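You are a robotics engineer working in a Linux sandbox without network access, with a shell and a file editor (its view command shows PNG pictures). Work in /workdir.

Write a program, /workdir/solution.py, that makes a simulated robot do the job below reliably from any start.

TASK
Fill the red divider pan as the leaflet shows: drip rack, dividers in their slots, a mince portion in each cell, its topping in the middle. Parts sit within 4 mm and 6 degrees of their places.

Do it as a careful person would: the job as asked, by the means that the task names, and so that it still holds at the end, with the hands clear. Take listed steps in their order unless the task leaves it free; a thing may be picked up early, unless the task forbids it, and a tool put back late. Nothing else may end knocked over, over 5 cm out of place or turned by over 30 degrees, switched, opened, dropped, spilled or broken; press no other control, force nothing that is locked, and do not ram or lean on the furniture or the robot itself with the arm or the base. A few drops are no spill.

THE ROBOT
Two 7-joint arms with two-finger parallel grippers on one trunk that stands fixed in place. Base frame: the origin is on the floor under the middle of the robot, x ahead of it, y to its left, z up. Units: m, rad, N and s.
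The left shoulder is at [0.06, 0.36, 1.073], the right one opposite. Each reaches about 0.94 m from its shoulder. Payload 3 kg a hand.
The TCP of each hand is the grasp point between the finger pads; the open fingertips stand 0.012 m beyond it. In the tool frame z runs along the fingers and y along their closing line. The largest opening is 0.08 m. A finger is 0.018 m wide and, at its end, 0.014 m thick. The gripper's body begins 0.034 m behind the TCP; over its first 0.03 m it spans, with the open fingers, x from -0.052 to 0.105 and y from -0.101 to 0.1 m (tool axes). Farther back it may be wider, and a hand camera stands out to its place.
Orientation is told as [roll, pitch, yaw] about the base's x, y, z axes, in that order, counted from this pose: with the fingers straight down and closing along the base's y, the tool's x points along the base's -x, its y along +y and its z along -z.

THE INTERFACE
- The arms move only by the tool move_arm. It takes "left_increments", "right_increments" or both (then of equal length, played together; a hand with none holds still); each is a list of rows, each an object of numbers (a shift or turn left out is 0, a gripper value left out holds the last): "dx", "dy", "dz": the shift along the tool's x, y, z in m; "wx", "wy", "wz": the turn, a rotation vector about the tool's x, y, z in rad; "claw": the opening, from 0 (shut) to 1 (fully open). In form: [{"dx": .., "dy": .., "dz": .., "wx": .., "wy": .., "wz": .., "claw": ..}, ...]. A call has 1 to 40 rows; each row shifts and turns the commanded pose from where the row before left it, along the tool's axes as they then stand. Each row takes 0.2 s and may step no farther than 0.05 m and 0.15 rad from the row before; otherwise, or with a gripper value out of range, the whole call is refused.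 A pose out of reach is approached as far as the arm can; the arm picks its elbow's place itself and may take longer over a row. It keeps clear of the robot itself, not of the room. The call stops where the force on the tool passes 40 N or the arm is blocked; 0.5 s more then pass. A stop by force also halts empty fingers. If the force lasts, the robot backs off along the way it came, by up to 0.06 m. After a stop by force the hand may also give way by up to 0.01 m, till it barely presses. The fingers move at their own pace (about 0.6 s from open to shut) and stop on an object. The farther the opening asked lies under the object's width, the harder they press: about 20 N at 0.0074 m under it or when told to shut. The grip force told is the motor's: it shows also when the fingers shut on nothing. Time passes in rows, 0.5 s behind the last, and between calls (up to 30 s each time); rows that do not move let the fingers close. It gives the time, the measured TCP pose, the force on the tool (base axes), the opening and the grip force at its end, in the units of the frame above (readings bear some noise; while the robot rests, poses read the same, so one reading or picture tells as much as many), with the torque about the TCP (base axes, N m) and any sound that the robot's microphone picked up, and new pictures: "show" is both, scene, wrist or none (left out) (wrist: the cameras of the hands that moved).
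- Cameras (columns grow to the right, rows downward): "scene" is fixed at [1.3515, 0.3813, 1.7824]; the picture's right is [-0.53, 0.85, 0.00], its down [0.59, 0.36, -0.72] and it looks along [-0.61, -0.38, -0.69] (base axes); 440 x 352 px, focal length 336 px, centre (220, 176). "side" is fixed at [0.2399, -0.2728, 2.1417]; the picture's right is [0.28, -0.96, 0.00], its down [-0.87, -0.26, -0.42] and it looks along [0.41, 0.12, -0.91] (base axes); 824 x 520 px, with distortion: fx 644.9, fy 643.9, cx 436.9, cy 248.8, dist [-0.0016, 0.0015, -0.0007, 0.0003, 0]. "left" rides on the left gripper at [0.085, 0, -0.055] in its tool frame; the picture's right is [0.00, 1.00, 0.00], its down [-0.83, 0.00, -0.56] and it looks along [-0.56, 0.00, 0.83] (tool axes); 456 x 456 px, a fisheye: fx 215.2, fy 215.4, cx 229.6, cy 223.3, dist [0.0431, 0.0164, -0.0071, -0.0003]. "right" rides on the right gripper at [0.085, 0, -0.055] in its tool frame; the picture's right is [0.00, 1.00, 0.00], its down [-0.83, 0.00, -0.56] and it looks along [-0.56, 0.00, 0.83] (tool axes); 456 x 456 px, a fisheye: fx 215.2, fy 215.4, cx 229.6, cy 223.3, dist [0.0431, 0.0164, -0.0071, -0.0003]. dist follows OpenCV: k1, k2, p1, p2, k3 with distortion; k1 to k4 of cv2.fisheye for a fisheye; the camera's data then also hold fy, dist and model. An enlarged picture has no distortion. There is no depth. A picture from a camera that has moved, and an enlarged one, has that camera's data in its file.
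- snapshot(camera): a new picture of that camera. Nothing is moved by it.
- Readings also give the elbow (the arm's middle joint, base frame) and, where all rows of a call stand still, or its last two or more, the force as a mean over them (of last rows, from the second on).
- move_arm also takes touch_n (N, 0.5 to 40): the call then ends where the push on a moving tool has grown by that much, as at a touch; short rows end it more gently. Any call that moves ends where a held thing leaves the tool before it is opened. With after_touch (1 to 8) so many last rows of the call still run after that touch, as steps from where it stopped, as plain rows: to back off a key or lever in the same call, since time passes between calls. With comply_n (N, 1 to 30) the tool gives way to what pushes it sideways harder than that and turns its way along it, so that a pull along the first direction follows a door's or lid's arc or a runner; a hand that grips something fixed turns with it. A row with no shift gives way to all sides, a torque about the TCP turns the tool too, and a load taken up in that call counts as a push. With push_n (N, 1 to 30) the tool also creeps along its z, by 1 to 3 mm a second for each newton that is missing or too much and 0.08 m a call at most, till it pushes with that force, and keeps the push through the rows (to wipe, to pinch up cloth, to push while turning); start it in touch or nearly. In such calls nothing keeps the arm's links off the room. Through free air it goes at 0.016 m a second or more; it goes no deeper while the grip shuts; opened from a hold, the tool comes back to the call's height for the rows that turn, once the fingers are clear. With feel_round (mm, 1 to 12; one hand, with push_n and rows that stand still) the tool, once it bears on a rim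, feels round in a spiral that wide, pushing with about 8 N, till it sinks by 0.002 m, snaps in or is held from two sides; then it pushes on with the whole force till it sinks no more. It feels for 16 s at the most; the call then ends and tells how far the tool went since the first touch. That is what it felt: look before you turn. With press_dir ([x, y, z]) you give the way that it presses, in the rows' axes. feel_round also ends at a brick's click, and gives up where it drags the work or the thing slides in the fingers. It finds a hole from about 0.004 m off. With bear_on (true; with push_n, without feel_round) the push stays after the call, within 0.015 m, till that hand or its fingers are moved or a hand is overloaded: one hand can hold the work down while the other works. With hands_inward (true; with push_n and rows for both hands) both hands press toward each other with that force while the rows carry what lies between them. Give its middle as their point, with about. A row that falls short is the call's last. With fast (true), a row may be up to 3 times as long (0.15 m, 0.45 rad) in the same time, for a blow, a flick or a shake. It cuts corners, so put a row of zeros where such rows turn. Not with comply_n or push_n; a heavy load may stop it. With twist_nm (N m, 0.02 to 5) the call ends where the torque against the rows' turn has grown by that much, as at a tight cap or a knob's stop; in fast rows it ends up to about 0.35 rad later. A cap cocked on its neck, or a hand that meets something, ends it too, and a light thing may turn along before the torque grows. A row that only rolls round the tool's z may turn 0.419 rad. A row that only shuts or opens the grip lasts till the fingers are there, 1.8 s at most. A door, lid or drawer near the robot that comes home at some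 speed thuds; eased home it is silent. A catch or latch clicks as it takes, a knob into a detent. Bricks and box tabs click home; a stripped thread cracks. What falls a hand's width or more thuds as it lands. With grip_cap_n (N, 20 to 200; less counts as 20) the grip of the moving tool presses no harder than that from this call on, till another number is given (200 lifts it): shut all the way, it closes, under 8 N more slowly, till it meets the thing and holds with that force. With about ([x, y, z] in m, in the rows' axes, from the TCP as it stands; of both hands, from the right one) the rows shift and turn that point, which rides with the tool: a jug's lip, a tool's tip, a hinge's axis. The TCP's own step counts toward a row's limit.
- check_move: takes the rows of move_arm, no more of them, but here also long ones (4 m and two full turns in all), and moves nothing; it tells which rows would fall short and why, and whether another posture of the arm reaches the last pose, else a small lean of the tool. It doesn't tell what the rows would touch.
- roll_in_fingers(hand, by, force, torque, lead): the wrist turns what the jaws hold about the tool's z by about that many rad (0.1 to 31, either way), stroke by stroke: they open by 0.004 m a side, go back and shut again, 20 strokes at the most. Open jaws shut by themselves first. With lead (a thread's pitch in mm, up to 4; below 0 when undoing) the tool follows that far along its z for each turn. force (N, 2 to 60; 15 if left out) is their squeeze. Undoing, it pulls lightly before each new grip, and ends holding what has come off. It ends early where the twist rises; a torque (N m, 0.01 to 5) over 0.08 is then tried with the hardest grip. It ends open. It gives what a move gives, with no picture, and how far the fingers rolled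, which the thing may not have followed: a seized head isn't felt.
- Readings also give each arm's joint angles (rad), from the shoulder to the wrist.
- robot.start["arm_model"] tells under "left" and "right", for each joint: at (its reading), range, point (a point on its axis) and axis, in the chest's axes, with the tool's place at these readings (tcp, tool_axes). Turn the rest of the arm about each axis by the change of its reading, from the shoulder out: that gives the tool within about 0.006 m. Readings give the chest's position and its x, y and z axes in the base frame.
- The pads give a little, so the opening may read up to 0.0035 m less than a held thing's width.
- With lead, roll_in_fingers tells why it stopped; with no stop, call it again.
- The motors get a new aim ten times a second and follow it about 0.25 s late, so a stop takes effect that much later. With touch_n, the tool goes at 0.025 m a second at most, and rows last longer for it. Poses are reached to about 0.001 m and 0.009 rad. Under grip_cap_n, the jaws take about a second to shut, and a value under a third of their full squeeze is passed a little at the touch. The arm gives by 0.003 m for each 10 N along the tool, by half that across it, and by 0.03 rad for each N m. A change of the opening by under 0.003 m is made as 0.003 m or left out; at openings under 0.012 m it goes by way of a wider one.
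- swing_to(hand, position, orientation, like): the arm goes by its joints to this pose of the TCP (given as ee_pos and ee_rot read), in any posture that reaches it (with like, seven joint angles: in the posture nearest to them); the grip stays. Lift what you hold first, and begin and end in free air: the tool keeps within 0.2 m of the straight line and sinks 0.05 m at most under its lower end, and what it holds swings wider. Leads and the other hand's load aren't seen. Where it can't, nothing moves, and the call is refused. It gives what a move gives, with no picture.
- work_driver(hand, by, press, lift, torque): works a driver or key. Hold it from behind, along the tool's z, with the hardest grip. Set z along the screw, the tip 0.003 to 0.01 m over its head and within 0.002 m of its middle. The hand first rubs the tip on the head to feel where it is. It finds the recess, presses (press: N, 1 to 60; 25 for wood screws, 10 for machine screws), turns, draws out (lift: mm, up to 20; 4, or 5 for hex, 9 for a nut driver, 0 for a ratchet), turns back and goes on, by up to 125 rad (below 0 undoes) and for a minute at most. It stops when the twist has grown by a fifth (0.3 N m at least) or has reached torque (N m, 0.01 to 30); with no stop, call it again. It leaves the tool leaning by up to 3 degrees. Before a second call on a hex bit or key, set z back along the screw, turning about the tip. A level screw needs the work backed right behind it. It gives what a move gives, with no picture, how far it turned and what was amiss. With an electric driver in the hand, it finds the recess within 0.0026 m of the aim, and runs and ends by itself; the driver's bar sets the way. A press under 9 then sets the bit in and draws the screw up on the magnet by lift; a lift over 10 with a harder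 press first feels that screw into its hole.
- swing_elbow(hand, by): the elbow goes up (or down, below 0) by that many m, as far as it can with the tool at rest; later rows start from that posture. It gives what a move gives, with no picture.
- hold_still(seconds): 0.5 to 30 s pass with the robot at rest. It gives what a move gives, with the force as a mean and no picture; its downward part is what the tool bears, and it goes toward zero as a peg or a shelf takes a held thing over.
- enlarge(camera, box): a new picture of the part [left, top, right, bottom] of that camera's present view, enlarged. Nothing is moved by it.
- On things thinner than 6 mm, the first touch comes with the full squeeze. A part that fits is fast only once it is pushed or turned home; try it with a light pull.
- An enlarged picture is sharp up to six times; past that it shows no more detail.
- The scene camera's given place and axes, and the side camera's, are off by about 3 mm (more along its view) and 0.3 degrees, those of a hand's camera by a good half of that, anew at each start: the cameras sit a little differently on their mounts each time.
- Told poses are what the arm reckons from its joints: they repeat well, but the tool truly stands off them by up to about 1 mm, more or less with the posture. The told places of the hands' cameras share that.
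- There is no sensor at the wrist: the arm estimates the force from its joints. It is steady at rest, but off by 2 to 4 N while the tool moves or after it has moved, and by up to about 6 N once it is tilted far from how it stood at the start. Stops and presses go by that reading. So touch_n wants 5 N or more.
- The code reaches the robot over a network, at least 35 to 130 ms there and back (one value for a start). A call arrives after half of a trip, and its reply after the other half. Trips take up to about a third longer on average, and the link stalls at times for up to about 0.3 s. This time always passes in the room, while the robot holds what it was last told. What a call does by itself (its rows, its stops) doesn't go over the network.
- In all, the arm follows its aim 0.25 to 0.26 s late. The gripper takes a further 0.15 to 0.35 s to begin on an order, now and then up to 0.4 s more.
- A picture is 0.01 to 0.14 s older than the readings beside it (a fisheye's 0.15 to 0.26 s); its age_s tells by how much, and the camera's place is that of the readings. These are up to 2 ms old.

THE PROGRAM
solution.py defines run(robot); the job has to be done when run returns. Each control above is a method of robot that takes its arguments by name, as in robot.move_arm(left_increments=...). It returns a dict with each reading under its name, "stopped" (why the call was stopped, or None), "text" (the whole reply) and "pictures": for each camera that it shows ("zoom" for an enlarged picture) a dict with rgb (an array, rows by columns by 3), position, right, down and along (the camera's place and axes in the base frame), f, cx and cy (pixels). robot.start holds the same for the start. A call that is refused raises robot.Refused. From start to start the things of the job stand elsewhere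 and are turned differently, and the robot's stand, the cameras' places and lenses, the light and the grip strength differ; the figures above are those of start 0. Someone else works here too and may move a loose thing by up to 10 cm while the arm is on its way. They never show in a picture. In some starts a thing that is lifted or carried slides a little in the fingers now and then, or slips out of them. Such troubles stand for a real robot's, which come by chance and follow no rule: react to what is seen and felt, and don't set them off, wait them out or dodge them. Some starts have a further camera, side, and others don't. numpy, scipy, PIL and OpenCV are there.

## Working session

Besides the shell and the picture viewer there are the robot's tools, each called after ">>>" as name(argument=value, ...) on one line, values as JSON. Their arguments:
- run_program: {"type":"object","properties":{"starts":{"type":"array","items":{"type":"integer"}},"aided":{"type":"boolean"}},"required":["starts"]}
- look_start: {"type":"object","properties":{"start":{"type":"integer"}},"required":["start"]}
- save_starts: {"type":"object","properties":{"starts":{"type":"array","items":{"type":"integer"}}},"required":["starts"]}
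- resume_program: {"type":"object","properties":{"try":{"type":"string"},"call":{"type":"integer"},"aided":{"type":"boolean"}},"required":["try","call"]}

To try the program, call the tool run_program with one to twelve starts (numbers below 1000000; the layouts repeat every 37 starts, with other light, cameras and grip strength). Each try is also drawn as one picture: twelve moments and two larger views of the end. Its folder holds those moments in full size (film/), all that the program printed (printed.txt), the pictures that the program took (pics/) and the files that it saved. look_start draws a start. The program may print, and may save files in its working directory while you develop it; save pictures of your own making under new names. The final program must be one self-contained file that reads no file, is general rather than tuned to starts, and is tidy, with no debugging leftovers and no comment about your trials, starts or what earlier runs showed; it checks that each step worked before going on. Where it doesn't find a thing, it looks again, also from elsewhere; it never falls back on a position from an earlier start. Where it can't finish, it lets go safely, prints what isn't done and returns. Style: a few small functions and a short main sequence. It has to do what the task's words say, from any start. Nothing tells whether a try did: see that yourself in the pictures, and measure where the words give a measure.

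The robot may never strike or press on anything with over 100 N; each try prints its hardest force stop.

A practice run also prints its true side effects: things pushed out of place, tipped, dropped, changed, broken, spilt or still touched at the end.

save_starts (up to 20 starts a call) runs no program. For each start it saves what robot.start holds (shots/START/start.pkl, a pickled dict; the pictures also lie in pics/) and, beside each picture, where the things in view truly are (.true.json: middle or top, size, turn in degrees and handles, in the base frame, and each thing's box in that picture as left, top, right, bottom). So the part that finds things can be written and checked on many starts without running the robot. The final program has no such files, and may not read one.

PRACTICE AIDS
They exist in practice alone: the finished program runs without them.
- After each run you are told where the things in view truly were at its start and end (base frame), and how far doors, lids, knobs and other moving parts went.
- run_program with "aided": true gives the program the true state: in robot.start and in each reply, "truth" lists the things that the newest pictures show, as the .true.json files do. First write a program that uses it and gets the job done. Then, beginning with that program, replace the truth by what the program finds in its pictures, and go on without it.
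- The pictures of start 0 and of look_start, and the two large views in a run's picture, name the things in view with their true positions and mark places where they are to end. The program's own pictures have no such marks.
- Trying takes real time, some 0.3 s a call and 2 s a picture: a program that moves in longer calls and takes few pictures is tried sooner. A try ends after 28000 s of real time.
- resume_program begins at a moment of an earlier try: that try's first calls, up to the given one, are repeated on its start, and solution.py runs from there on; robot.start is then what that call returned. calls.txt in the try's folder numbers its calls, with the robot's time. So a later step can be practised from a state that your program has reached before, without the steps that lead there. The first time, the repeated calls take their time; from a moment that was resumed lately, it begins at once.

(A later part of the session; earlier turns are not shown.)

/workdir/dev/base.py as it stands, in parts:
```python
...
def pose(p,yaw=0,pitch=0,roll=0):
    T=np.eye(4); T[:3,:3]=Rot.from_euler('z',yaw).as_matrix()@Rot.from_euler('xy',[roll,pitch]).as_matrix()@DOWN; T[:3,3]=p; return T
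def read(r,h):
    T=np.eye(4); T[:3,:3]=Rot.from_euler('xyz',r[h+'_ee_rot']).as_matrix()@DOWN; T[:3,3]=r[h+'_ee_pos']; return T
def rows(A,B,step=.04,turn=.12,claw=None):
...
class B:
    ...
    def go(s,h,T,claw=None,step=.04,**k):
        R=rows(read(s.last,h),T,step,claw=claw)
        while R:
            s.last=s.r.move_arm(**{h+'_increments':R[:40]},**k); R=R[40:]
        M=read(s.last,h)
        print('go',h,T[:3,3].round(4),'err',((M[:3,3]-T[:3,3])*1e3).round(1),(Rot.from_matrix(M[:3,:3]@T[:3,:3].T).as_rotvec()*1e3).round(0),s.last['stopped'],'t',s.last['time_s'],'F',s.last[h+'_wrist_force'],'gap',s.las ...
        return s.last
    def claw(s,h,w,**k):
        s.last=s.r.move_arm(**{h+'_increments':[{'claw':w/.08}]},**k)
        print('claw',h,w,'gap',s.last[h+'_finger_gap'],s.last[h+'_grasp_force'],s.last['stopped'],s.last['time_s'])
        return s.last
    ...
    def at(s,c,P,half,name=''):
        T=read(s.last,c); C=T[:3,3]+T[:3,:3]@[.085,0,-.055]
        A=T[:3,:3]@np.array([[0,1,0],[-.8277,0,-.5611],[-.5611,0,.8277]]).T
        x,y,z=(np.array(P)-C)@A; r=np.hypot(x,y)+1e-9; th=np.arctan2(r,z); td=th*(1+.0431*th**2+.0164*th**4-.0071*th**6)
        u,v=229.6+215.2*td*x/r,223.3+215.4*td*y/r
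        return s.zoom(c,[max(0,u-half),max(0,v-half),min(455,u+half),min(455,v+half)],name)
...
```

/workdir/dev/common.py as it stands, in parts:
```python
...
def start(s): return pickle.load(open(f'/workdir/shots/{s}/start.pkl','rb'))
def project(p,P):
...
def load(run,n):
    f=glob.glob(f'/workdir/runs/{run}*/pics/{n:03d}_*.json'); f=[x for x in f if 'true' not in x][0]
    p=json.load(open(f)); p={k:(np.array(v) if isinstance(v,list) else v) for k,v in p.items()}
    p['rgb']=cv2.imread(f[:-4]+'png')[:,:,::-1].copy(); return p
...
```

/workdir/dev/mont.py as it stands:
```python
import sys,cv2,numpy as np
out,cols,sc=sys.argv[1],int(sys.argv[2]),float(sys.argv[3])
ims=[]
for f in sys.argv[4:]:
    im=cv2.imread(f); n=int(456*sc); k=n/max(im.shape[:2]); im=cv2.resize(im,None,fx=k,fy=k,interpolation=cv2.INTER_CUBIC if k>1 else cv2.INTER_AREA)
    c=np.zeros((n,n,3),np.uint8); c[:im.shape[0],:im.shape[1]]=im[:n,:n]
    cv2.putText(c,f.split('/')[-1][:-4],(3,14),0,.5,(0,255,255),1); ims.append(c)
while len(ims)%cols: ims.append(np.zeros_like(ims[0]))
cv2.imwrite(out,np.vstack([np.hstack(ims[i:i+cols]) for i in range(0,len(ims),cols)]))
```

>>> run_program(starts=[0], aided=true)

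```text
start 0: the program ran to its end; ended at 182 s after 151 calls; force stops 1, the hardest at 40 N; side effects: none; picture: runs/006_start0/film.png
truly, at the start (base frame, m): red divider pan middle [0.74, 0.135, 0.953], turned -90.0 degrees; drip rack middle [0.765, 0.41, 0.964], turned -90.0 degrees; pan divider middle [0.673, 0.465, 0.946], turned -90.0 degrees; pan divider middle [0.673, 0.33, 0.946], turned -90.0 degrees; pan divider middle [0.63, 0.4, 0.946], turned -90.0 degrees; mince portion middle [0.765, -0.052, 0.943], turned -88.0 degrees; onion slice middle [0.685, -0.214, 0.927], turned -7.0 degrees; mince portion middle [0.765, -0.128, 0.943], turned -93.0 degrees; green pepper ring middle [0.632, 0.203, 0.927], turned 77.0 degrees; mince portion middle [0.647, -0.112, 0.943], turned 96.0 degrees; boiled egg slice middle [0.627, -0.318, 0.924], turned -17.0 degrees; mince portion middle [0.765, -0.28, 0.943], turned -91.0 degrees; orange pepper ring middle [0.632, 0.104, 0.927], turned 108.0 degrees; long yellow board middle [0.715, 0.11, 0.922], turned -90.0 degrees
truly, at the end (base frame, m): red divider pan middle [0.75, 0.15, 0.953], turned -96.0 degrees; drip rack middle [0.752, 0.167, 0.993], turned -95.0 degrees; pan divider middle [0.747, 0.292, 0.923], turned -6.0 degrees; pan divider middle [0.751, 0.15, 0.978], turned -6.0 degrees; pan divider middle [0.746, 0.095, 0.961], turned -6.0 degrees; mince portion middle [0.768, -0.078, 0.943], turned -92.0 degrees; onion slice middle [0.685, -0.214, 0.927], turned -7.0 degrees; mince portion middle [0.765, -0.128, 0.943], turned -93.0 degrees; green pepper ring middle [0.737, 0.119, 0.949], turned -8.0 degrees; mince portion middle [0.751, 0.177, 0.983], turned 84.0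 degrees; boiled egg slice middle [0.627, -0.319, 0.924], turned -17.0 degrees; mince portion middle [0.765, -0.28, 0.943], turned -91.0 degrees; orange pepper ring middle [0.742, 0.224, 0.981], turned 22.0 degrees; meatloaf leaflet middle [0.903, -0.556, 1.043], turned -92.0 degrees; trivet middle [0.675, -0.48, 0.919], turned -85.0 degrees; dial middle [0.64, -0.83, 0.958], turned to 0.0 degrees (shut 0.0, open 355.0)
truly, parts that move: dial turns from 0 (shut) to 355 (open) degrees: 0 at the start, 0 to 0 on the way, 0 at the end
34.8
claw left 0.038 gap 0.0385 1.1 None 135.9
go left [0.632 0.203 1.05 ] err [ 0.2 -0.2 -0.2] [3. 0. 4.] None t 137.7 F [0.4, 1.0, -0.5] gap 0.0385 0.7
   T green pepper ring [0.633, 0.203, 1.042] 77.0 0 [1.036, 1.047]
   T orange pepper ring [0.632, 0.104, 0.927] 108.0 0 [0.922, 0.933]
go left [0.74   0.1625 1.05  ] err [ 0.1  0.4 -0.3] [-0.  3.  2.] None t 142.6 F [-1.1, -0.2, 1.2] gap 0.0385 0.9
go left [0.74   0.1625 0.985 ] err [ 1.1 -0.1 30.7] [2. 0. 4.] stopped in row 5 (left hand): the force on the tool changed by as much as was asked; the commanded pose now lies on the row's line, as far along as the tool got t 145.1 F [0.4, 2.5, 2.4] gap 0.0381 0.3
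claw left 0.048 gap 0.0483 0.2 None 146.3
go left [0.74   0.1625 1.08  ] err [-0.5  0.3 -0.8] [ 2. -0. -5.] None t 147.5 F [-2.8, 0.2, 1.2] gap 0.0483 0.1
   T green pepper ring [0.745, 0.151, 1.008] -18.0 2 [1.001, 1.014]
   T orange pepper ring [0.632, 0.104, 0.927] 108.0 0 [0.922, 0.933]
go left [0.632 0.104 1.03 ] err [0.5 0.2 1.3] [-2. -4.  4.] None t 152.1 F [1.0, -0.1, -0.5] gap 0.0563 0.1
go left [0.632 0.104 0.936] err [-0.7 -0.4 -0.3] [0. 2. 0.] None t 153.8 F [-3.3, 2.1, 1.2] gap 0.0563 0.0
claw left 0.046 gap 0.0462 0.1 None 155.0
claw left 0 gap 0.0353 19.6 None 156.8
go left [0.632 0.104 1.05 ] err [ 0.2  1.  -0.1] [0. 3. 0.] None t 158.6 F [-1.3, 0.4, -0.1] gap 0.0353 19.5
   T green pepper ring [0.737, 0.12, 0.949] -8.0 163 [0.938, 0.96]
   T orange pepper ring [0.633, 0.105, 1.042] 108.0 0 [1.036, 1.047]
go left [0.74   0.2165 1.05  ] err [ 0.1 -0.2  0.4] [2. 1. 2.] None t 163.6 F [-0.9, 0.0, 0.7] gap 0.0353 19.2
go left [0.74   0.2165 0.985 ] err [ 1.8  2.  19.9] [ 3.  2. -5.] stopped in row 6 (left hand): the force on the tool changed by as much as was asked; the commanded pose now lies on the row's line, as far along as the tool got t 166.4 F [-0.7, 3.0, 1.3] gap 0.0353 19.7
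claw left 0.048 gap 0.0476 0.0 None 167.7
go left [0.74   0.2165 1.08  ] err [ 0.6 -0.3 -0.1] [-2.  3. -3.] None t 168.7 F [-1.1, 0.6, 0.6] gap 0.0476 0.0
   T green pepper ring [0.737, 0.119, 0.949] -8.0 163 [0.938, 0.96]
   T orange pepper ring [0.742, 0.224, 0.981] 22.0 17 [0.968, 0.993]
go left [0.76  0.135 1.09 ] err [ 0.  -0.1  0.1] [0. 0. 7.] None t 173.3 F [0.4, 2.6, 0.5] gap 0.0476 0.1
go left [0.5  0.35 1.2 ] err [ 0.3  0.2 -0.5] [ 2. -5.  0.] None t 177.0 F [-1.0, -0.6, -1.0] gap 0.0476 0.1
go right [ 0.72 -0.64  1.15] err [-0.4 -0.6 -0.5] [ 0. -2.  0.] None t 180.2 F [0.2, 1.6, 0.7] gap 0.0801 0.1
```

```bash
cd /workdir; cut -c1-150 runs/006_start0/printed.txt | sed 's/stopped in row/STOP/; s/None //' | head -75; cd runs/006_start0/pics; ls *.png | tr '\n' ' '
```

```text
go right [ 0.45 -0.3   1.25] err [ 0.   0.3 -0.8] [2. 0. 0.] t 1.5 F [-1.1, 0.1, -0.4] gap 0.0801 0.0
go left [0.765 0.519 1.07 ] err [-0.4 -0.1 -0.2] [ 0.  6. -3.] t 4.1 F [-1.6, 1.2, 0.2] gap 0.0325 0.1
go left [0.765 0.519 0.997] err [0.7 0.5 0.6] [ 5. -4.  4.] t 5.8 F [-0.9, 0.5, 2.5] gap 0.0325 0.1
claw left 0 gap 0.008 20.6 8.2
[-0.7, 0.8, 2.2]
go left [0.765 0.519 1.08 ] err [ 0.   0.1 -0.4] [5. 2. 3.] t 10.9 F [-1.6, 0.1, -1.2] gap 0.008 19.8
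[-1.7, 0.1, -0.8] [0.25, -0.23, -0.02] [0.005, 0.0, 0.003]
   T drip rack [0.765, 0.412, 1.045] -90.0 1 [1.002, 1.089]
go left [0.74  0.244 1.08 ] err [-0.7  1.4  1.4] [-5. -1. -2.] t 15.8 F [-2.1, 0.5, -0.8] gap 0.008 19.7
   T red divider pan [0.74, 0.135, 0.953] -90.0 0 [0.922, 0.984]
   T drip rack [0.739, 0.138, 1.048] -90.0 0 [1.006, 1.09]
   T red divider pan [0.74, 0.135, 0.953] -90.0 0 [0.922, 0.984]
   T drip rack [0.739, 0.138, 1.048] -90.0 0 [1.006, 1.09]
go left [0.74  0.244 1.   ] err [-0.2  0.6 53.9] [-5. -5. -2.] STOP 5 (left hand): the force on the tool changed by as much as was asked; th
   T red divider pan [0.74, 0.135, 0.953] -90.0 0 [0.922, 0.984]
   T drip rack [0.74, 0.137, 1.02] -90.0 0 [0.978, 1.062]
claw left 0.016 gap 0.0157 0.0 21.7
go left [0.74  0.244 1.09 ] err [-0.4 -0.3 -1. ] [ 2. -0. -2.] t 22.6 F [-1.0, 1.1, 0.2] gap 0.0157 0.0
   T red divider pan [0.74, 0.135, 0.953] -90.0 0 [0.922, 0.984]
   T drip rack [0.74, 0.15, 0.992] -90.0 17 [0.92, 1.065]
go left [0.63 0.4  1.06] err [ 0.5 -0.1  1. ] [-2. -0.  2.] t 27.2 F [-1.5, -0.3, 0.2] gap 0.0238 0.1
go left [0.63  0.4   0.968] err [-0.6 -0.1  0. ] [ 0.  4. -4.] t 28.4 F [-1.9, 1.4, 2.2] gap 0.0238 0.1
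claw left 0 gap 0.0018 20.0 30.9
go left [0.63 0.4  1.07] err [ 0.5  0.1 -0.3] [ 0.  4. -3.] t 32.7 F [-0.4, 0.1, 0.0] gap 0.0018 19.6
[-0.4, 0.1, 0.2]
go left [0.74 0.08 1.07] err [1.  1.1 0.4] [ 4. -5.  5.] t 38.3 F [-0.2, 0.1, -0.1] gap 0.0018 19.6
go left [0.74 0.08 1.04] err [ 0.   0.4 -0.4] [-2.  2. -2.] t 39.4 F [0.4, 0.2, 0.5] gap 0.0018 19.4
   T red divider pan [0.74, 0.135, 0.953] -90.0 0 [0.922, 0.984]
   T pan divider [0.673, 0.465, 0.946] -90.0 0 [0.922, 0.971]
   T pan divider [0.673, 0.33, 0.946] -90.0 0 [0.922, 0.971]
   T pan divider [0.741, 0.08, 1.018] 0.0 0 [0.993, 1.042]
go left [0.74 0.08 0.97] err [-0.1 -0.5 57.4] [ 0.  2. -4.] STOP 2 (left hand): the force on the tool changed by as much as was asked; the c
claw left 0.012 gap 0.0119 0.0 45.3
go left [0.74 0.08 1.08] err [ 0.5  0.1 -0.4] [-2. -0.  5.] t 46.3 F [-0.9, -0.8, -0.1] gap 0.0119 0.1
   T red divider pan [0.74, 0.135, 0.953] -90.0 0 [0.922, 0.984]
   T pan divider [0.673, 0.465, 0.946] -90.0 0 [0.922, 0.971]
   T pan divider [0.673, 0.33, 0.946] -90.0 0 [0.922, 0.971]
   T pan divider [0.74, 0.08, 0.961] 0.0 0 [0.937, 0.986]
go left [0.673 0.33  1.06 ] err [-0.4  0.8  0.4] [-2.  0. -3.] t 51.2 F [-1.2, 0.2, 0.1] gap 0.0238 0.2
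go left [0.673 0.33  0.968] err [-0.1  0.1 -0.2] [-2.  2. -2.] t 52.4 F [-1.1, 0.1, 1.1] gap 0.0238 0.0
claw left 0 gap 0.0018 19.8 54.7
go left [0.673 0.33  1.07 ] err [ 0.  -1.  -0.8] [ 5.  2. -2.] t 56.5 F [-1.4, 0.5, -1.1] gap 0.0018 20.3
[-1.2, 0.5, -0.7]
go left [0.74  0.135 1.07 ] err [-0.3 -0.2  0.4] [-2. -7. -7.] t 61.1 F [-0.8, 0.7, -0.1] gap 0.0018 20.1
go left [0.74  0.135 1.04 ] err [-0.7  0.1  0.2] [ 7. -2.  3.] t 62.2 F [-1.9, -0.4, 0.9] gap 0.0018 20.4
   T red divider pan [0.741, 0.135, 0.953] -90.0 0 [0.922, 0.984]
   T pan divider [0.673, 0.465, 0.946] -90.0 0 [0.922, 0.971]
   T pan divider [0.741, 0.136, 1.019] 0.0 0 [0.995, 1.044]
   T pan divider [0.74, 0.08, 0.966] 0.0 0 [0.941, 0.99]
go left [0.74  0.135 0.97 ] err [ 0.2 -0.4 54. ] [5. 5. 2.] STOP 3 (left hand): the force on the tool changed by as much as was asked; the c
claw left 0.012 gap 0.0119 0.1 67.5
go left [0.74  0.135 1.08 ] err [ 0.1  0.5 -0.8] [-2. -0.  2.] t 68.6 F [-1.6, 0.7, -0.3] gap 0.0119 0.0
   T red divider pan [0.741, 0.135, 0.953] -90.0 0 [0.922, 0.984]
   T pan divider [0.673, 0.465, 0.946] -90.0 0 [0.922, 0.971]
   T pan divider [0.741, 0.134, 0.981] 0.0 0 [0.956, 1.005]
   T pan divider [0.74, 0.08, 0.966] 0.0 0 [0.941, 0.99]
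go left [0.673 0.465 1.06 ] err [-0.6 -0.3  0.2] [-2.  3. -1.] t 73.2 F [-1.2, -0.8, 2.3] gap 0.0238 0.0
go left [0.673 0.465 0.968] err [0.4 0.4 0.7] [ 3. -3.  2.] t 74.5 F [0.4, 0.8, 2.0] gap 0.0238 0.1
claw left 0 gap 0.0018 19.7 76.7
go left [0.673 0.465 1.07 ] err [-0.2  0.  -0.4] [ 3. -2.  2.] t 78.6 F [-1.4, 1.0, -0.5] gap 0.0018 19.9
[-1.5, 1.1, -0.3]
go left [0.74 0.19 1.07] err [-0.3  0.5  1.3] [-3.  2. -5.] t 83.2 F [-1.3, 4.3, 2.9] gap 0.0018 19.6
go left [0.74 0.19 1.04] err [0.2 0.  1. ] [-2.  0. -4.] t 84.3 F [-2.1, 3.0, 5.4] gap 0.0018 19.6
   T red divider pan [0.752, 0.068, 0.953] -92.0 0 [0.922, 0.984]
   T pan divider [0.742, 0.191, 1.019] 0.0 0 [0.994, 1.044]
   T pan divider [0.752, 0.068, 0.981] -2.0 0 [0.956, 1.005]
   T pan divider [0.749, 0.013, 0.966] -2.0 0 [0.941, 0.99]
go left [0.74 0.19 0.97] err [ 0.4  0.1 69.4] [-2.  0. -4.] STOP 2 (left hand): the force on the tool changed by as much as was asked; the c
claw left 0.012 gap 0.0112 0.1 89.0
go left [0.74 0.19 1.08] err [-0.1 -1.5 -0.3] [4. 4. 4.] t 90.1 F [-1.4, 0.8, -1.0] gap 0.0119 0.0
   T red divider pan [0.753, 0.063, 0.953] -92.0 0 [0.922, 0.984]
   T pan divider [0.742, 0.189, 1.008] 0.0 0 [0.984, 1.033]
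   T pan divider [0.752, 0.062, 0.981] -2.0 0 [0.956, 1.005]
   T pan divider [0.75, 0.008, 0.966] -2.0 0 [0.941, 0.99]
go left [ 0.765 -0.052  1.06 ] err [-1.1  1.1 -0.5] [ 2. -2. -3.] t 94.2 F [-2.7, 0.1, 0.9] gap 0.0644 0.0
000_left.png 000_right.png 000_scene.png 000_side.png 003_zoom.png 004_zoom.png 005_zoom.png 006_zoom.png 010_zoom.png 016_left.png 017_zoom.png 021_left.png 022_side.png 025_left.png 030_left.png 035_zoom.png 040_left.png 041_zoom.png 046_left.png 047_zoom.png 054_left.png 067_left.png 068_zoom.png 075_left.png 088_left.png 089_zoom.png 096_left.png 097_zoom.png 108_left.png 109_zoom.png 114_left.png 118_left.png 127_left.png 128_zoom.png 132_left.png 137_left.png 145_left.png 146_zoom.png 153_left.png 161_left.png 162_zoom.png 169_left.png 173_zoom.png 177_right.png 178_zoom.png 
```

```bash
cd /workdir; grep -A1 -E "claw left 0.0(52|46|43|39|45) " runs/006_start0/printed.txt | grep claw | head; grep -E "^\[" runs/006_start0/printed.txt | tail -2; cd runs/006_start0/pics; python3 /workdir/dev/mont.py /workdir/out/a.png 4 1 010_zoom.png 021_left.png 025_left.png 035_zoom.png 040_left.png 041_zoom.png 047_zoom.png 128_zoom.png 127_left.png 162_zoom.png 177_right.png 178_zoom.png; python3 - <<'E'
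import sys; sys.path.insert(0,'/workdir/dev')
from common import *
V=[load('006',n) for n in (3,4,5,6)]
g=[cv2.cvtColor(v['rgb'],cv2.COLOR_RGB2GRAY).astype(np.float32) for v in V]
for i in range(3): print(cv2.phaseCorrelate(g[i],g[3],cv2.createHanningWindow((456,456),cv2.CV_32F))[0],V[i]['f'],V[i]['position'],V[i]['along'],V[i]['cx'],V[i]['cy'],V[i]['age_s'])
E
```

```text
claw left 0.052 gap 0.0525 0.1 None 97.4
claw left 0.046 gap 0.0465 0.0 None 98.5
claw left 0.043 gap 0.0434 0.1 None 99.8
claw left 0.039 gap 0.0395 0.1 None 101.0
claw left 0.052 gap 0.0518 0.0 None 117.2
claw left 0.045 gap 0.0462 2.6 None 118.3
claw left 0.046 gap 0.0458 0.0 None 134.8
claw left 0.038 gap 0.0385 1.1 None 135.9
claw left 0.046 gap 0.0462 0.1 None 155.0
claw left 0 gap 0.0353 19.6 None 156.8
[-2.2, 0.0, 1.9]
[-0.8, 1.3, -1.0]
(-2.9535561109586297, 0.9762658735771481) 1106.3 [0.679  0.5186 1.1251] [ 0.5581 -0.0024 -0.8297] 614.0 447.8 0.205
(0.18543844320558378, -3.1308452244692546) 1106.3 [0.6793 0.5187 1.1254] [ 0.559  -0.0021 -0.8292] 614.0 447.8 0.221
(-1.0460274192945462, -0.30792605028162257) 1106.3 [0.6791 0.5187 1.1253] [ 0.5589 -0.0021 -0.8292] 614.0 447.8 0.228
```

View /workdir/out/a.png

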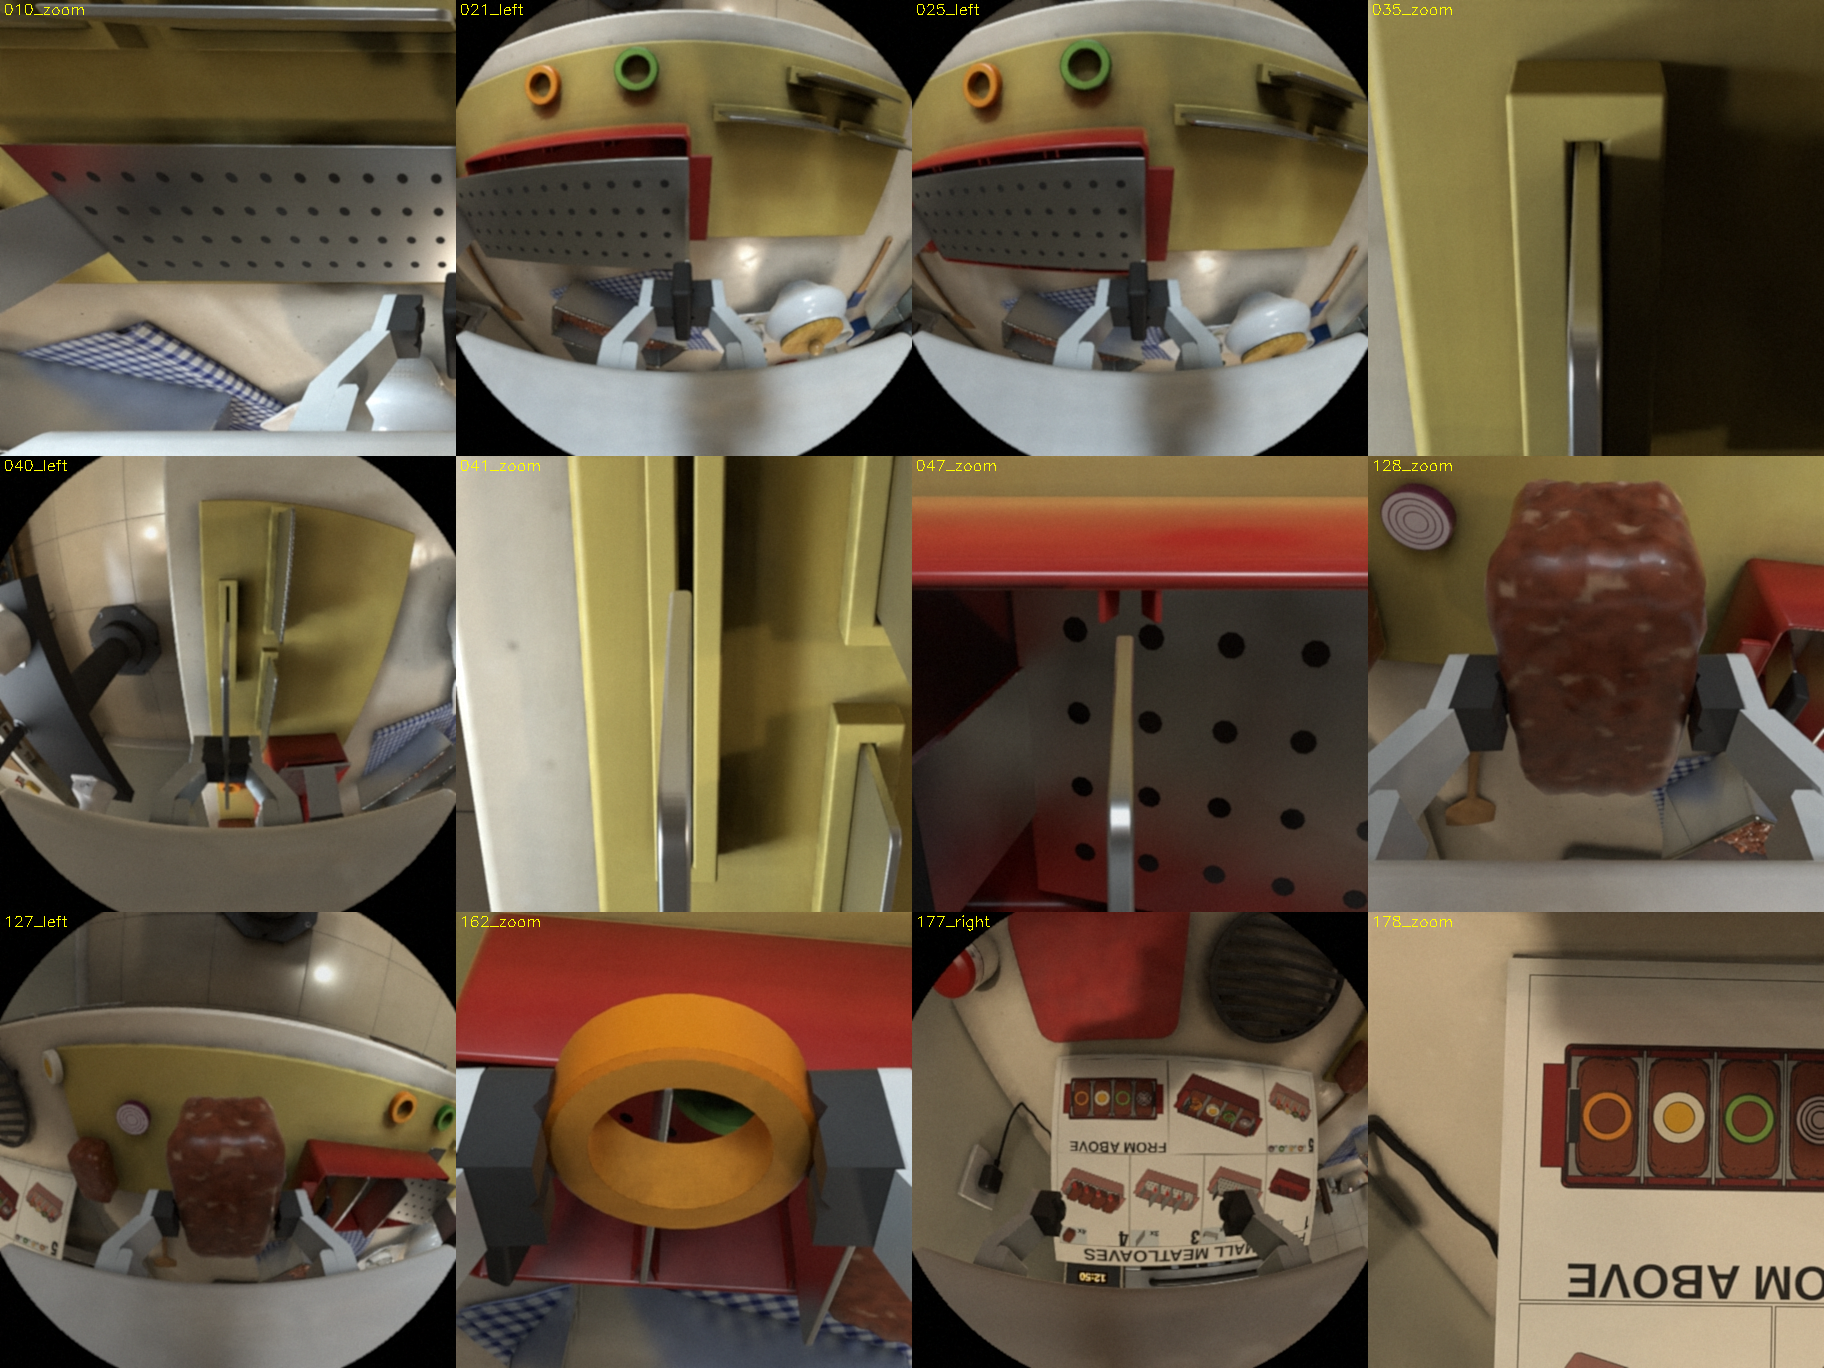

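```bash
cd /workdir; python3 - <<'E'
import sys; sys.path.insert(0,'/workdir/dev')
from common import *
V=[load('006',n) for n in (3,4,5,6)]
g=[cv2.GaussianBlur(cv2.cvtColor(v['rgb'],cv2.COLOR_RGB2GRAY).astype(np.float32),(0,0),1.5) for v in V]
for i in range(3):
    W=np.eye(2,3,dtype=np.float32)
    _,W=cv2.findTransformECC(g[3],g[i],W,cv2.MOTION_EUCLIDEAN)
    P=np.array([.765,.45,.93])
    print(W.round(4).tolist(),project(V[i],P)-project(V[3],P))
E
head -8 runs/006_start0/calls.txt
```

```text
[[1.0, -0.0003000000142492354, 2.892699956893921], [0.0003000000142492354, 1.0, -1.1205999851226807]] [0.99911564 2.13947148]
[[1.0, 0.00019999999494757503, -0.17839999496936798], [-0.00019999999494757503, 1.0, 3.170300006866455]] [ 0.2277678 -1.1381641]
[[1.0, -0.00039999998989515007, 1.1270999908447266], [0.00039999998989515007, 1.0, 0.20090000331401825]] [0.22121042 0.16054692]
1 1.5 s move_arm
2 4.1 s move_arm
3 4.3 s enlarge
4 4.4 s enlarge
5 4.5 s enlarge
6 4.7 s enlarge
7 5.8 s move_arm
8 6.8 s move_arm
```

```bash
cd /workdir; cat dev/base.py > solution.py; cat >> solution.py <<'E'
def run(robot):
    b=B(robot); H=np.pi/2; L='left'; R='right'
    def hold(t=1.0): b.last=robot.hold_still(seconds=t)
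    C=read(b.last,L)
    def cgo(T):
        nonlocal C
        b.last=robot.move_arm(left_increments=rows(C,T)); C=T
        M=read(b.last,L); e1=np.r_[M[:3,3]-T[:3,3],Rot.from_matrix(M[:3,:3]@T[:3,:3].T).as_rotvec()]*1e3
        hold(); M=read(b.last,L); e2=np.r_[M[:3,3]-T[:3,3],Rot.from_matrix(M[:3,:3]@T[:3,:3].T).as_rotvec()]*1e3
        print('cgo',T[:3,3].round(4),e1.round(1),e2.round(1))
    b.go(R,pose([.45,-.3,1.25]))
    cgo(pose([.765,.519,1.07]))
    for i in range(3): b.at(L,[.765,.45,.93],38,'settle')
    for d in (.0003,.0006,.0009,.0012,.003,.003,0): cgo(pose([.765+d,.519+d,1.07]))
    for T in (pose([.72,.41,1.14]),pose([.76,.39,1.14],yaw=-H),pose([.74,.41,1.14],yaw=-2*H+.3),pose([.76,.41,1.12],yaw=-H,pitch=-.5),pose([.72,.41,1.12],pitch=-.4),pose([.74,.41,1.14],pitch=.3),pose([.76,.44,1.14],yaw=H)):
        cgo(T); b.at(L,[.765,.41,.93],110,'rack')
    cgo(pose([.72,.3,1.14]))
    for T in (pose([.76,.135,1.10],pitch=.1),pose([.72,.135,1.10],pitch=-.3),pose([.74,.08,1.10],yaw=-H),pose([.70,.135,1.10],yaw=-2*H+.01),pose([.66,.135,1.08],yaw=-2*H+.01,pitch=.4)):
        cgo(T); b.at(L,[.74,.135,.98],125,'pan'); b.at(L,[.74,.245,.98],60,'pan'); b.at(L,[.74,.025,.98],60,'pan')
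    cgo(pose([.63,.4,1.08],yaw=-H))
    b.claw(L,.02); cgo(pose([.63,.4,.968],yaw=-H)); b.claw(L,0); cgo(pose([.63,.4,1.08],yaw=-H))
    cgo(pose([.55,.2,1.15])); b.at(L,[.50,.2,1.135],60,'div');  b.at(L,[.60,.2,1.16],38,'div')
    b.go(R,pose([.55,-.02,1.2],yaw=H,pitch=-.5)); hold(); b.at(R,[.55,.2,1.13],50,'div')
    b.go(R,pose([.45,-.3,1.2]))
    cgo(pose([.63,.4,1.08],yaw=-H)); cgo(pose([.63,.4,.969],yaw=-H)); b.claw(L,.02); cgo(pose([.63,.4,1.1],yaw=-H))
    cgo(pose([.765,.519,1.1])); cgo(pose([.765,.518,.997])); b.claw(L,0); cgo(pose([.765,.518,1.1])); cgo(pose([.55,.35,1.15],yaw=0))
    b.go(R,pose([.55,-.1,1.14],yaw=H,pitch=-.8)); hold(); b.at(R,[.55,.14,1.11],50,'rackend')
    b.go(R,pose([.45,-.3,1.2]))
    cgo(pose([.55,.2,1.15],yaw=H*.99))
    b.go(R,pose([.65,-.1,1.14],yaw=H,pitch=-.8)); hold(); b.at(R,[.65,.2,1.11],85,'rackside')
    b.go(R,pose([.45,-.3,1.2]))
    cgo(pose([.765,.518,1.1])); cgo(pose([.765,.518,.998])); b.claw(L,.02); cgo(pose([.765,.518,1.1]))
    for x,y,z,a,w in [(.765,-.28,.962,-1,.047),(.685,-.214,.936,0,.040),(.632,.104,.936,18,.040),(.632,.104,.936,-72,.038)]:
        h=R if y<0 else L
        if a==-72: continue
        b.go(h,pose([x,y,1.05],yaw=np.radians(a)),claw=.75); b.go(h,pose([x,y,z],yaw=np.radians(a)))
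        for d in (1,2,2.5,3,4,5,8):
            b.claw(h,w+.008); b.claw(h,w-d/1e3); hold(.5); print('  ',d,b.last[h+'_finger_gap'],b.last[h+'_grasp_force'])
        b.claw(h,.06); b.go(h,pose([x,y,1.1],yaw=np.radians(a)))
E
```

```text
(no output)
```

>>> run_program(starts=[0])

```text
start 0: the program ran to its end; ended at 268 s after 192 calls; force stops 0; side effects: none; picture: runs/007_start0/film.png
truly, at the start (base frame, m): red divider pan middle [0.74, 0.135, 0.953], turned -90.0 degrees; drip rack middle [0.765, 0.41, 0.964], turned -90.0 degrees; pan divider middle [0.673, 0.465, 0.946], turned -90.0 degrees; pan divider middle [0.673, 0.33, 0.946], turned -90.0 degrees; pan divider middle [0.63, 0.4, 0.946], turned -90.0 degrees; mince portion middle [0.765, -0.052, 0.943], turned -88.0 degrees; onion slice middle [0.685, -0.214, 0.927], turned -7.0 degrees; mince portion middle [0.765, -0.128, 0.943], turned -93.0 degrees; green pepper ring middle [0.632, 0.203, 0.927], turned 77.0 degrees; mince portion middle [0.647, -0.112, 0.943], turned 96.0 degrees; boiled egg slice middle [0.627, -0.318, 0.924], turned -17.0 degrees; mince portion middle [0.765, -0.28, 0.943], turned -91.0 degrees; orange pepper ring middle [0.632, 0.104, 0.927], turned 108.0 degrees; long yellow board middle [0.715, 0.11, 0.922], turned -90.0 degrees
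truly, at the end (base frame, m): red divider pan middle [0.741, 0.135, 0.953], turned -90.0 degrees; drip rack middle [0.765, 0.411, 0.964], turned -90.0 degrees; pan divider middle [0.673, 0.465, 0.946], turned -90.0 degrees; pan divider middle [0.673, 0.33, 0.946], turned -90.0 degrees; pan divider middle [0.63, 0.399, 0.946], turned -90.0 degrees; mince portion middle [0.765, -0.052, 0.943], turned -88.0 degrees; onion slice middle [0.685, -0.213, 0.927], turned -7.0 degrees; mince portion middle [0.765, -0.128, 0.943], turned -93.0 degrees; green pepper ring middle [0.632, 0.203, 0.927], turned 77.0 degrees; mince portion middle [0.647, -0.112, 0.943], turned 96.0 degrees; boiled egg slice middle [0.627, -0.319, 0.924], turned -17.0 degrees; mince portion middle [0.765, -0.28, 0.943], turned -91.0 degrees; orange pepper ring middle [0.632, 0.104, 0.927], turned 108.0 degrees; long yellow board middle [0.715, 0.11, 0.922], turned -90.0 degrees; trivet middle [0.675, -0.48, 0.919], turned -85.0 degrees; wooden spatula middle [0.99, -0.21, 0.916], turned -6.0 degrees
0.0451 9.3 None 197.6
   5 0.0451 8.7
claw right 0.055 gap 0.0549 0.1 None 199.8
claw right 0.039 gap 0.0444 14.6 None 201.0
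   8 0.0448 12.7
claw right 0.06 gap 0.0598 0.0 None 203.2
go right [ 0.765 -0.28   1.1  ] err [ 0.3 -1.2 -0.4] [ 5. -2.  0.] None t 204.6 F [-1.1, 0.8, 1.1] gap 0.0598 0.0
go right [ 0.685 -0.214  1.05 ] err [0.4 0.2 0.4] [-7.  0. -4.] None t 205.8 F [0.2, 1.0, 0.6] gap 0.0598 0.0
go right [ 0.685 -0.214  0.936] err [-0.6  0.9  0.1] [3. 2. 5.] None t 207.1 F [-0.8, 0.1, 0.8] gap 0.0598 0.1
claw right 0.048 gap 0.0476 0.0 None 208.3
claw right 0.039 gap 0.0392 0.8 None 209.6
   1 0.0392 1.5
claw right 0.048 gap 0.0483 0.1 None 211.9
claw right 0.038 gap 0.0385 7.9 None 212.9
   2 0.0367 17.1
claw right 0.048 gap 0.0479 0.1 None 215.3
claw right 0.0375 gap 0.0388 1.9 None 216.6
   2.5 0.0388 1.9
claw right 0.048 gap 0.0479 0.0 None 218.9
claw right 0.037 gap 0.0385 3.8 None 220.0
   3 0.0385 3.3
claw right 0.048 gap 0.0476 0.0 None 222.3
claw right 0.036000000000000004 gap 0.0381 5.1 None 223.6
   4 0.0381 5.5
claw right 0.048 gap 0.0483 0.0 None 225.9
claw right 0.035 gap 0.0378 7.2 None 227.1
   5 0.0378 6.5
claw right 0.048 gap 0.0479 0.1 None 229.5
claw right 0.032 gap 0.0374 11.8 None 231.3
   8 0.0374 12.0
claw right 0.06 gap 0.0602 0.1 None 233.6
go right [ 0.685 -0.214  1.1  ] err [ 0.4 -0.9  0.3] [ 4. -2. -2.] None t 235.3 F [-0.1, 1.3, 0.5] gap 0.0602 0.0
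go left [0.632 0.104 1.05 ] err [-0.1 -0.7  0.4] [ 2. -5. -0.] None t 238.2 F [0.3, 0.9, 0.8] gap 0.0598 0.0
go left [0.632 0.104 0.936] err [1.2 0.  1.8] [ -1. -10.   5.] None t 239.4 F [0.0, 0.2, 8.2] gap 0.0598 0.1
claw left 0.048 gap 0.0479 0.1 None 240.7
claw left 0.039 gap 0.0395 1.7 None 241.7
   1 0.0395 1.4
claw left 0.048 gap 0.0476 0.1 None 244.5
claw left 0.038 gap 0.0392 2.7 None 245.7
   2 0.0392 3.1
claw left 0.048 gap 0.0483 0.0 None 247.9
claw left 0.0375 gap 0.0388 3.8 None 249.1
   2.5 0.0388 3.8
claw left 0.048 gap 0.0479 0.0 None 251.5
claw left 0.037 gap 0.0388 3.9 None 252.7
   3 0.0388 3.6
claw left 0.048 gap 0.0479 0.0 None 254.9
claw left 0.036000000000000004 gap 0.0385 7.1 None 255.9
   4 0.0385 7.0
claw left 0.048 gap 0.0483 0.2 None 258.3
claw left 0.035 gap 0.0381 8.8 None 259.9
   5 0.0381 8.8
claw left 0.048 gap 0.0479 0.1 None 262.3
claw left 0.032 gap 0.0378 12.6 None 264.4
   8 0.0378 12.8
claw left 0.06 gap 0.0598 0.0 None 266.8
go left [0.632 0.104 1.1  ] err [ 0.9  0.7 -2.9] [-0. 10. -0.] None t 268.4 F [-0.7, 0.7, -0.6] gap 0.0598 0.1
```

```bash
cd /workdir; grep -v "^claw" runs/007_start0/printed.txt | grep -v "^go" | cut -c1-130; ls runs/007_start0/pics/*zoom.png | xargs -n1 basename | tr '\n' ' '
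```

```text
cgo [0.765 0.519 1.07 ] [-0.4 -0.6  0.2  0.   0.  -2. ] [-0.4 -0.6  0.1  0.   2.  -2. ]
cgo [0.7653 0.5193 1.07  ] [ 0.3  0.1 -0.6  0.   2.  -2. ] [ 0.3  0.  -0.6  0.   2.  -2. ]
cgo [0.7656 0.5196 1.07  ] [-0.  -0.3 -0.5  0.   0.  -2. ] [-0.  -0.3 -0.5  0.   2.  -2. ]
cgo [0.7659 0.5199 1.07  ] [-0.1  0.7 -0.6  0.   2.  -2. ] [ 0.   0.6 -0.6  0.   0.  -2. ]
cgo [0.7662 0.5202 1.07  ] [-0.3  0.3 -0.6  0.   2.  -2. ] [-0.3  0.3 -0.6  0.   2.  -2. ]
cgo [0.768 0.522 1.07 ] [ 0.1 -0.2 -0.8  0.   2.  -2. ] [ 0.1 -0.3 -0.6  0.   2.  -2. ]
cgo [0.768 0.522 1.07 ] [ 0.1 -0.3 -0.7  0.   2.  -2. ] [ 0.1 -0.3 -0.7  0.   2.  -2. ]
cgo [0.765 0.519 1.07 ] [ 0.   0.  -0.7  0.   0.  -2. ] [-0.2  0.1 -0.4  0.   2.  -2. ]
cgo [0.72 0.41 1.14] [-0.5 -0.5 -0.5  4.   0.   0. ] [-0.2 -0.5 -0.4  0.   2.  -2. ]
cgo [0.76 0.39 1.14] [ 0.2 -0.7 -0.5 -3.  -1.   1.8] [ 0.1 -0.4 -0.8  0.   2.  -0.2]
cgo [0.74 0.41 1.14] [ 0.1  0.5 -0.2  3.5 -1.  -3.4] [ 0.  -0.4 -1.3  2.5 -1.3 -1.4]
cgo [0.76 0.41 1.12] [ 0.3  0.5 -0.7  2.  -1.8  4.8] [ 0.3  0.2 -0.9  3.  -2.6  1.2]
cgo [0.72 0.41 1.12] [-0.3  0.  -1.1  1.8  0.   2.8] [-0.3  0.1 -1.2  1.8 -0.   0.8]
cgo [0.74 0.41 1.14] [ 0.2 -0.5 -1.   4.8 -3.   4.5] [ 0.  -0.4 -0.5  5.7 -5.   3.2]
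cgo [0.76 0.44 1.14] [ 0.1 -0.3 -1.1  2.   2.   3.2] [ 0.  -0.3 -1.  -0.   1.   1.2]
cgo [0.72 0.3  1.14] [ 0.3  0.2 -0.1  5.  -2.  -2. ] [ 0.5  0.2 -0.3  5.  -2.   0. ]
cgo [0.76  0.135 1.1  ] [ 0.3 -0.8 -1.8  3.   2.  -0.3] [ 0.1  0.6 -1.2  2.   0.   1.8]
cgo [0.72  0.135 1.1  ] [ 0.2 -0.4 -1.6 -0.   3.   4. ] [ 0.1  0.4 -1.2 -0.   5.   3. ]
cgo [0.74 0.08 1.1 ] [-0.3  0.  -1.2  4.  -0.  -3.2] [-0.2  0.  -1.2  3.  -2.  -0.2]
cgo [0.7   0.135 1.1  ] [ 0.1  0.2 -1.   0.  -5.  -1.4] [ 0.1  0.2 -1.3  2.  -4.   2.6]
cgo [0.66  0.135 1.08 ] [ 0.2  0.1 -1.4  0.1 -6.  -1.4] [ 0.3  0.1 -1.2  0.  -5.  -1.4]
cgo [0.63 0.4  1.08] [ 0.4  0.7 -1.2  3.  -3.   2.8] [ 0.4  0.6 -1.2  3.  -3.  -5.2]
cgo [0.63  0.4   0.968] [ 0.6  0.4 -0.4  3.  -0.  -3.2] [ 0.4  0.6 -0.6  3.  -0.  -3.2]
cgo [0.63 0.4  1.08] [-0.2 -0.1 -1.4  3.   2.  -2.2] [-0.1 -0.6 -0.9  4.  -0.  -3.2]
cgo [0.55 0.2  1.15] [ 0.3  0.4 -1.3  4.   2.  -9. ] [ 0.1  0.1 -1.3  3.   2.  -2. ]
cgo [0.63 0.4  1.08] [ 0.3  0.3 -1.3  4.  -4.   1.8] [ 0.5  0.1 -1.2  2.  -0.  -3.2]
cgo [0.63  0.4   0.969] [-0.1  0.6 -1.2  2.  -0.  -3.2] [-0.1  0.3 -0.7  2.  -0.  -3.2]
cgo [0.63 0.4  1.1 ] [ 0.5  0.5 -0.2  2.  -2.  -1.2] [ 0.6  0.4 -0.5  2.  -0.  -3.2]
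cgo [0.765 0.519 1.1  ] [ 0.1 -0.8 -1.2  0.   0.   2. ] [ 0.1 -0.5 -1.   2.  -1.  -2. ]
cgo [0.765 0.518 0.997] [ 0.5  0.1 -0.2  2.  -1.  -2. ] [ 0.5  0.2 -0.1  2.  -1.  -2. ]
cgo [0.765 0.518 1.1  ] [ 0.4  0.2 -0.5  5.  -0.  -2. ] [ 0.4  0.  -0.4  7.  -2.  -2. ]
cgo [0.55 0.35 1.15] [-0.3  0.2 -1.2  2.  -0.  -2. ] [ 0.   0.6 -1.5  0.   2.  -2. ]
cgo [0.55 0.2  1.15] [-0.2  0.7 -1.7 -4.  -1.9 -5.1] [-0.3  0.8 -1.2  1.  -2.  -5.1]
cgo [0.765 0.518 1.1  ] [ 0.3 -0.5  0.3  9.  -2.  -4. ] [ 0.2 -0.1  0.1  2.   2.  -2. ]
cgo [0.765 0.518 0.998] [ 0.7  0.2  1.   2.  -0.  -2. ] [ 0.6 -0.1 -0.3  2.   2.  -2. ]
cgo [0.765 0.518 1.1  ] [ 0.4 -0.6 -0.7  2.  -0.  -2. ] [ 0.3 -0.7 -0.6  2.   2.  -2. ]
   1 0.0465 1.5
   2 0.0462 2.7
   2.5 0.0458 3.6
   3 0.0458 4.1
   4 0.0455 7.1
   5 0.0451 8.7
   8 0.0448 12.7
   1 0.0392 1.5
   2 0.0367 17.1
   2.5 0.0388 1.9
   3 0.0385 3.3
   4 0.0381 5.5
   5 0.0378 6.5
   8 0.0374 12.0
   1 0.0395 1.4
   2 0.0392 3.1
   2.5 0.0388 3.8
   3 0.0388 3.6
   4 0.0385 7.0
   5 0.0381 8.8
   8 0.0378 12.8
005_zoom.png 006_zoom.png 007_zoom.png 027_zoom.png 031_zoom.png 035_zoom.png 038_zoom.png 042_zoom.png 046_zoom.png 050_zoom.png 056_zoom.png 057_zoom.png 058_zoom.png 062_zoom.png 063_zoom.png 064_zoom.png 068_zoom.png 069_zoom.png 070_zoom.png 074_zoom.png 075_zoom.png 076_zoom.png 080_zoom.png 081_zoom.png 082_zoom.png 096_zoom.png 097_zoom.png 101_zoom.png 126_zoom.png 133_zoom.png 
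```

```bash
cd /workdir; python3 - <<'E'
import sys; sys.path.insert(0,'/workdir/dev')
from common import *
from base import read
np.set_printoptions(suppress=True,precision=1,linewidth=150)
A0=np.array([[0,1,0],[-.8277,0,-.5611],[-.5611,0,.8277]]).T
O=[];ims=[]
for s in range(40):
    d=start(s)
    for h in ('left','right'):
        p=d['pictures'][h]; T=read(d,h); A=np.stack([p['right'],p['down'],p['along']],1)
        o=np.r_[T[:3,:3].T@(p['position']-T[:3,3])-[.085,0,-.055],Rot.from_matrix((T[:3,:3]@A0).T@A).as_rotvec()]*1e3
        O.append(o)
        if s<6:
            print(s,h,o,p['cx'],p['cy'],p['dist'])
            im=cv2.resize(p['rgb'][265:385,55:175,::-1],None,fx=2.5,fy=2.5,interpolation=cv2.INTER_CUBIC)
            cv2.line(im,(0,30),(300,30),(0,255,0)); cv2.line(im,(235,0),(235,300),(0,255,0)); ims.append(im)
print(np.mean(O,0),np.std(O,0))
cv2.imwrite('out/a.png',np.vstack([np.hstack(ims[0::2]),np.hstack(ims[1::2])]))
E
cd runs/007_start0/pics; python3 /workdir/dev/mont.py /workdir/out/b.png 4 1 096_zoom.png 097_zoom.png 101_zoom.png 126_zoom.png 133_zoom.png 056_zoom.png 068_zoom.png 081_zoom.png
```

```text
0 left [ 0.7 -0.7  0.2  0.   1.  -1. ] 229.6 223.3 [ 0.  0. -0. -0.]
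0 right [-1.4  0.   0.7 -0.6 -0.4 -0.4] 229.6 223.3 [ 0.  0. -0. -0.]
1 left [-0.2  0.5 -0.  -1.8  1.2 -0.4] 229.6 223.3 [ 0.  0. -0. -0.]
1 right [ 1.3 -0.4  0.2 -1.  -0.1  0.4] 229.6 223.3 [ 0.  0. -0. -0.]
2 left [ 0.9 -0.2 -0.1  0.3  0.1 -0.2] 229.6 223.3 [ 0.  0. -0. -0.]
2 right [-1.2 -0.   0.9 -1.2  1.5  0.4] 229.6 223.3 [ 0.  0. -0. -0.]
3 left [ 0.5  0.5  0.1 -2.6 -0.5  0.1] 229.6 223.3 [ 0.  0. -0. -0.]
3 right [-0.  -1.4  0.5 -3.  -0.6  0.1] 229.6 223.3 [ 0.  0. -0. -0.]
4 left [-0.6  0.4  0.3 -0.6 -0.6  0.5] 229.6 223.3 [ 0.  0. -0. -0.]
4 right [ 1.1  0.2  0.5  0.1 -1.  -0.2] 229.6 223.3 [ 0.  0. -0. -0.]
5 left [-0.2 -0.5  0.  -1.2 -0.5 -0.9] 229.6 223.3 [ 0.  0. -0. -0.]
5 right [ 0.2  1.4  0.6 -2.5  0.3 -0.7] 229.6 223.3 [ 0.  0. -0. -0.]
[ 0.1  0.   0.3 -1.4 -0.1  0.1] [0.8 0.6 0.2 0.9 1.  0.9]
```

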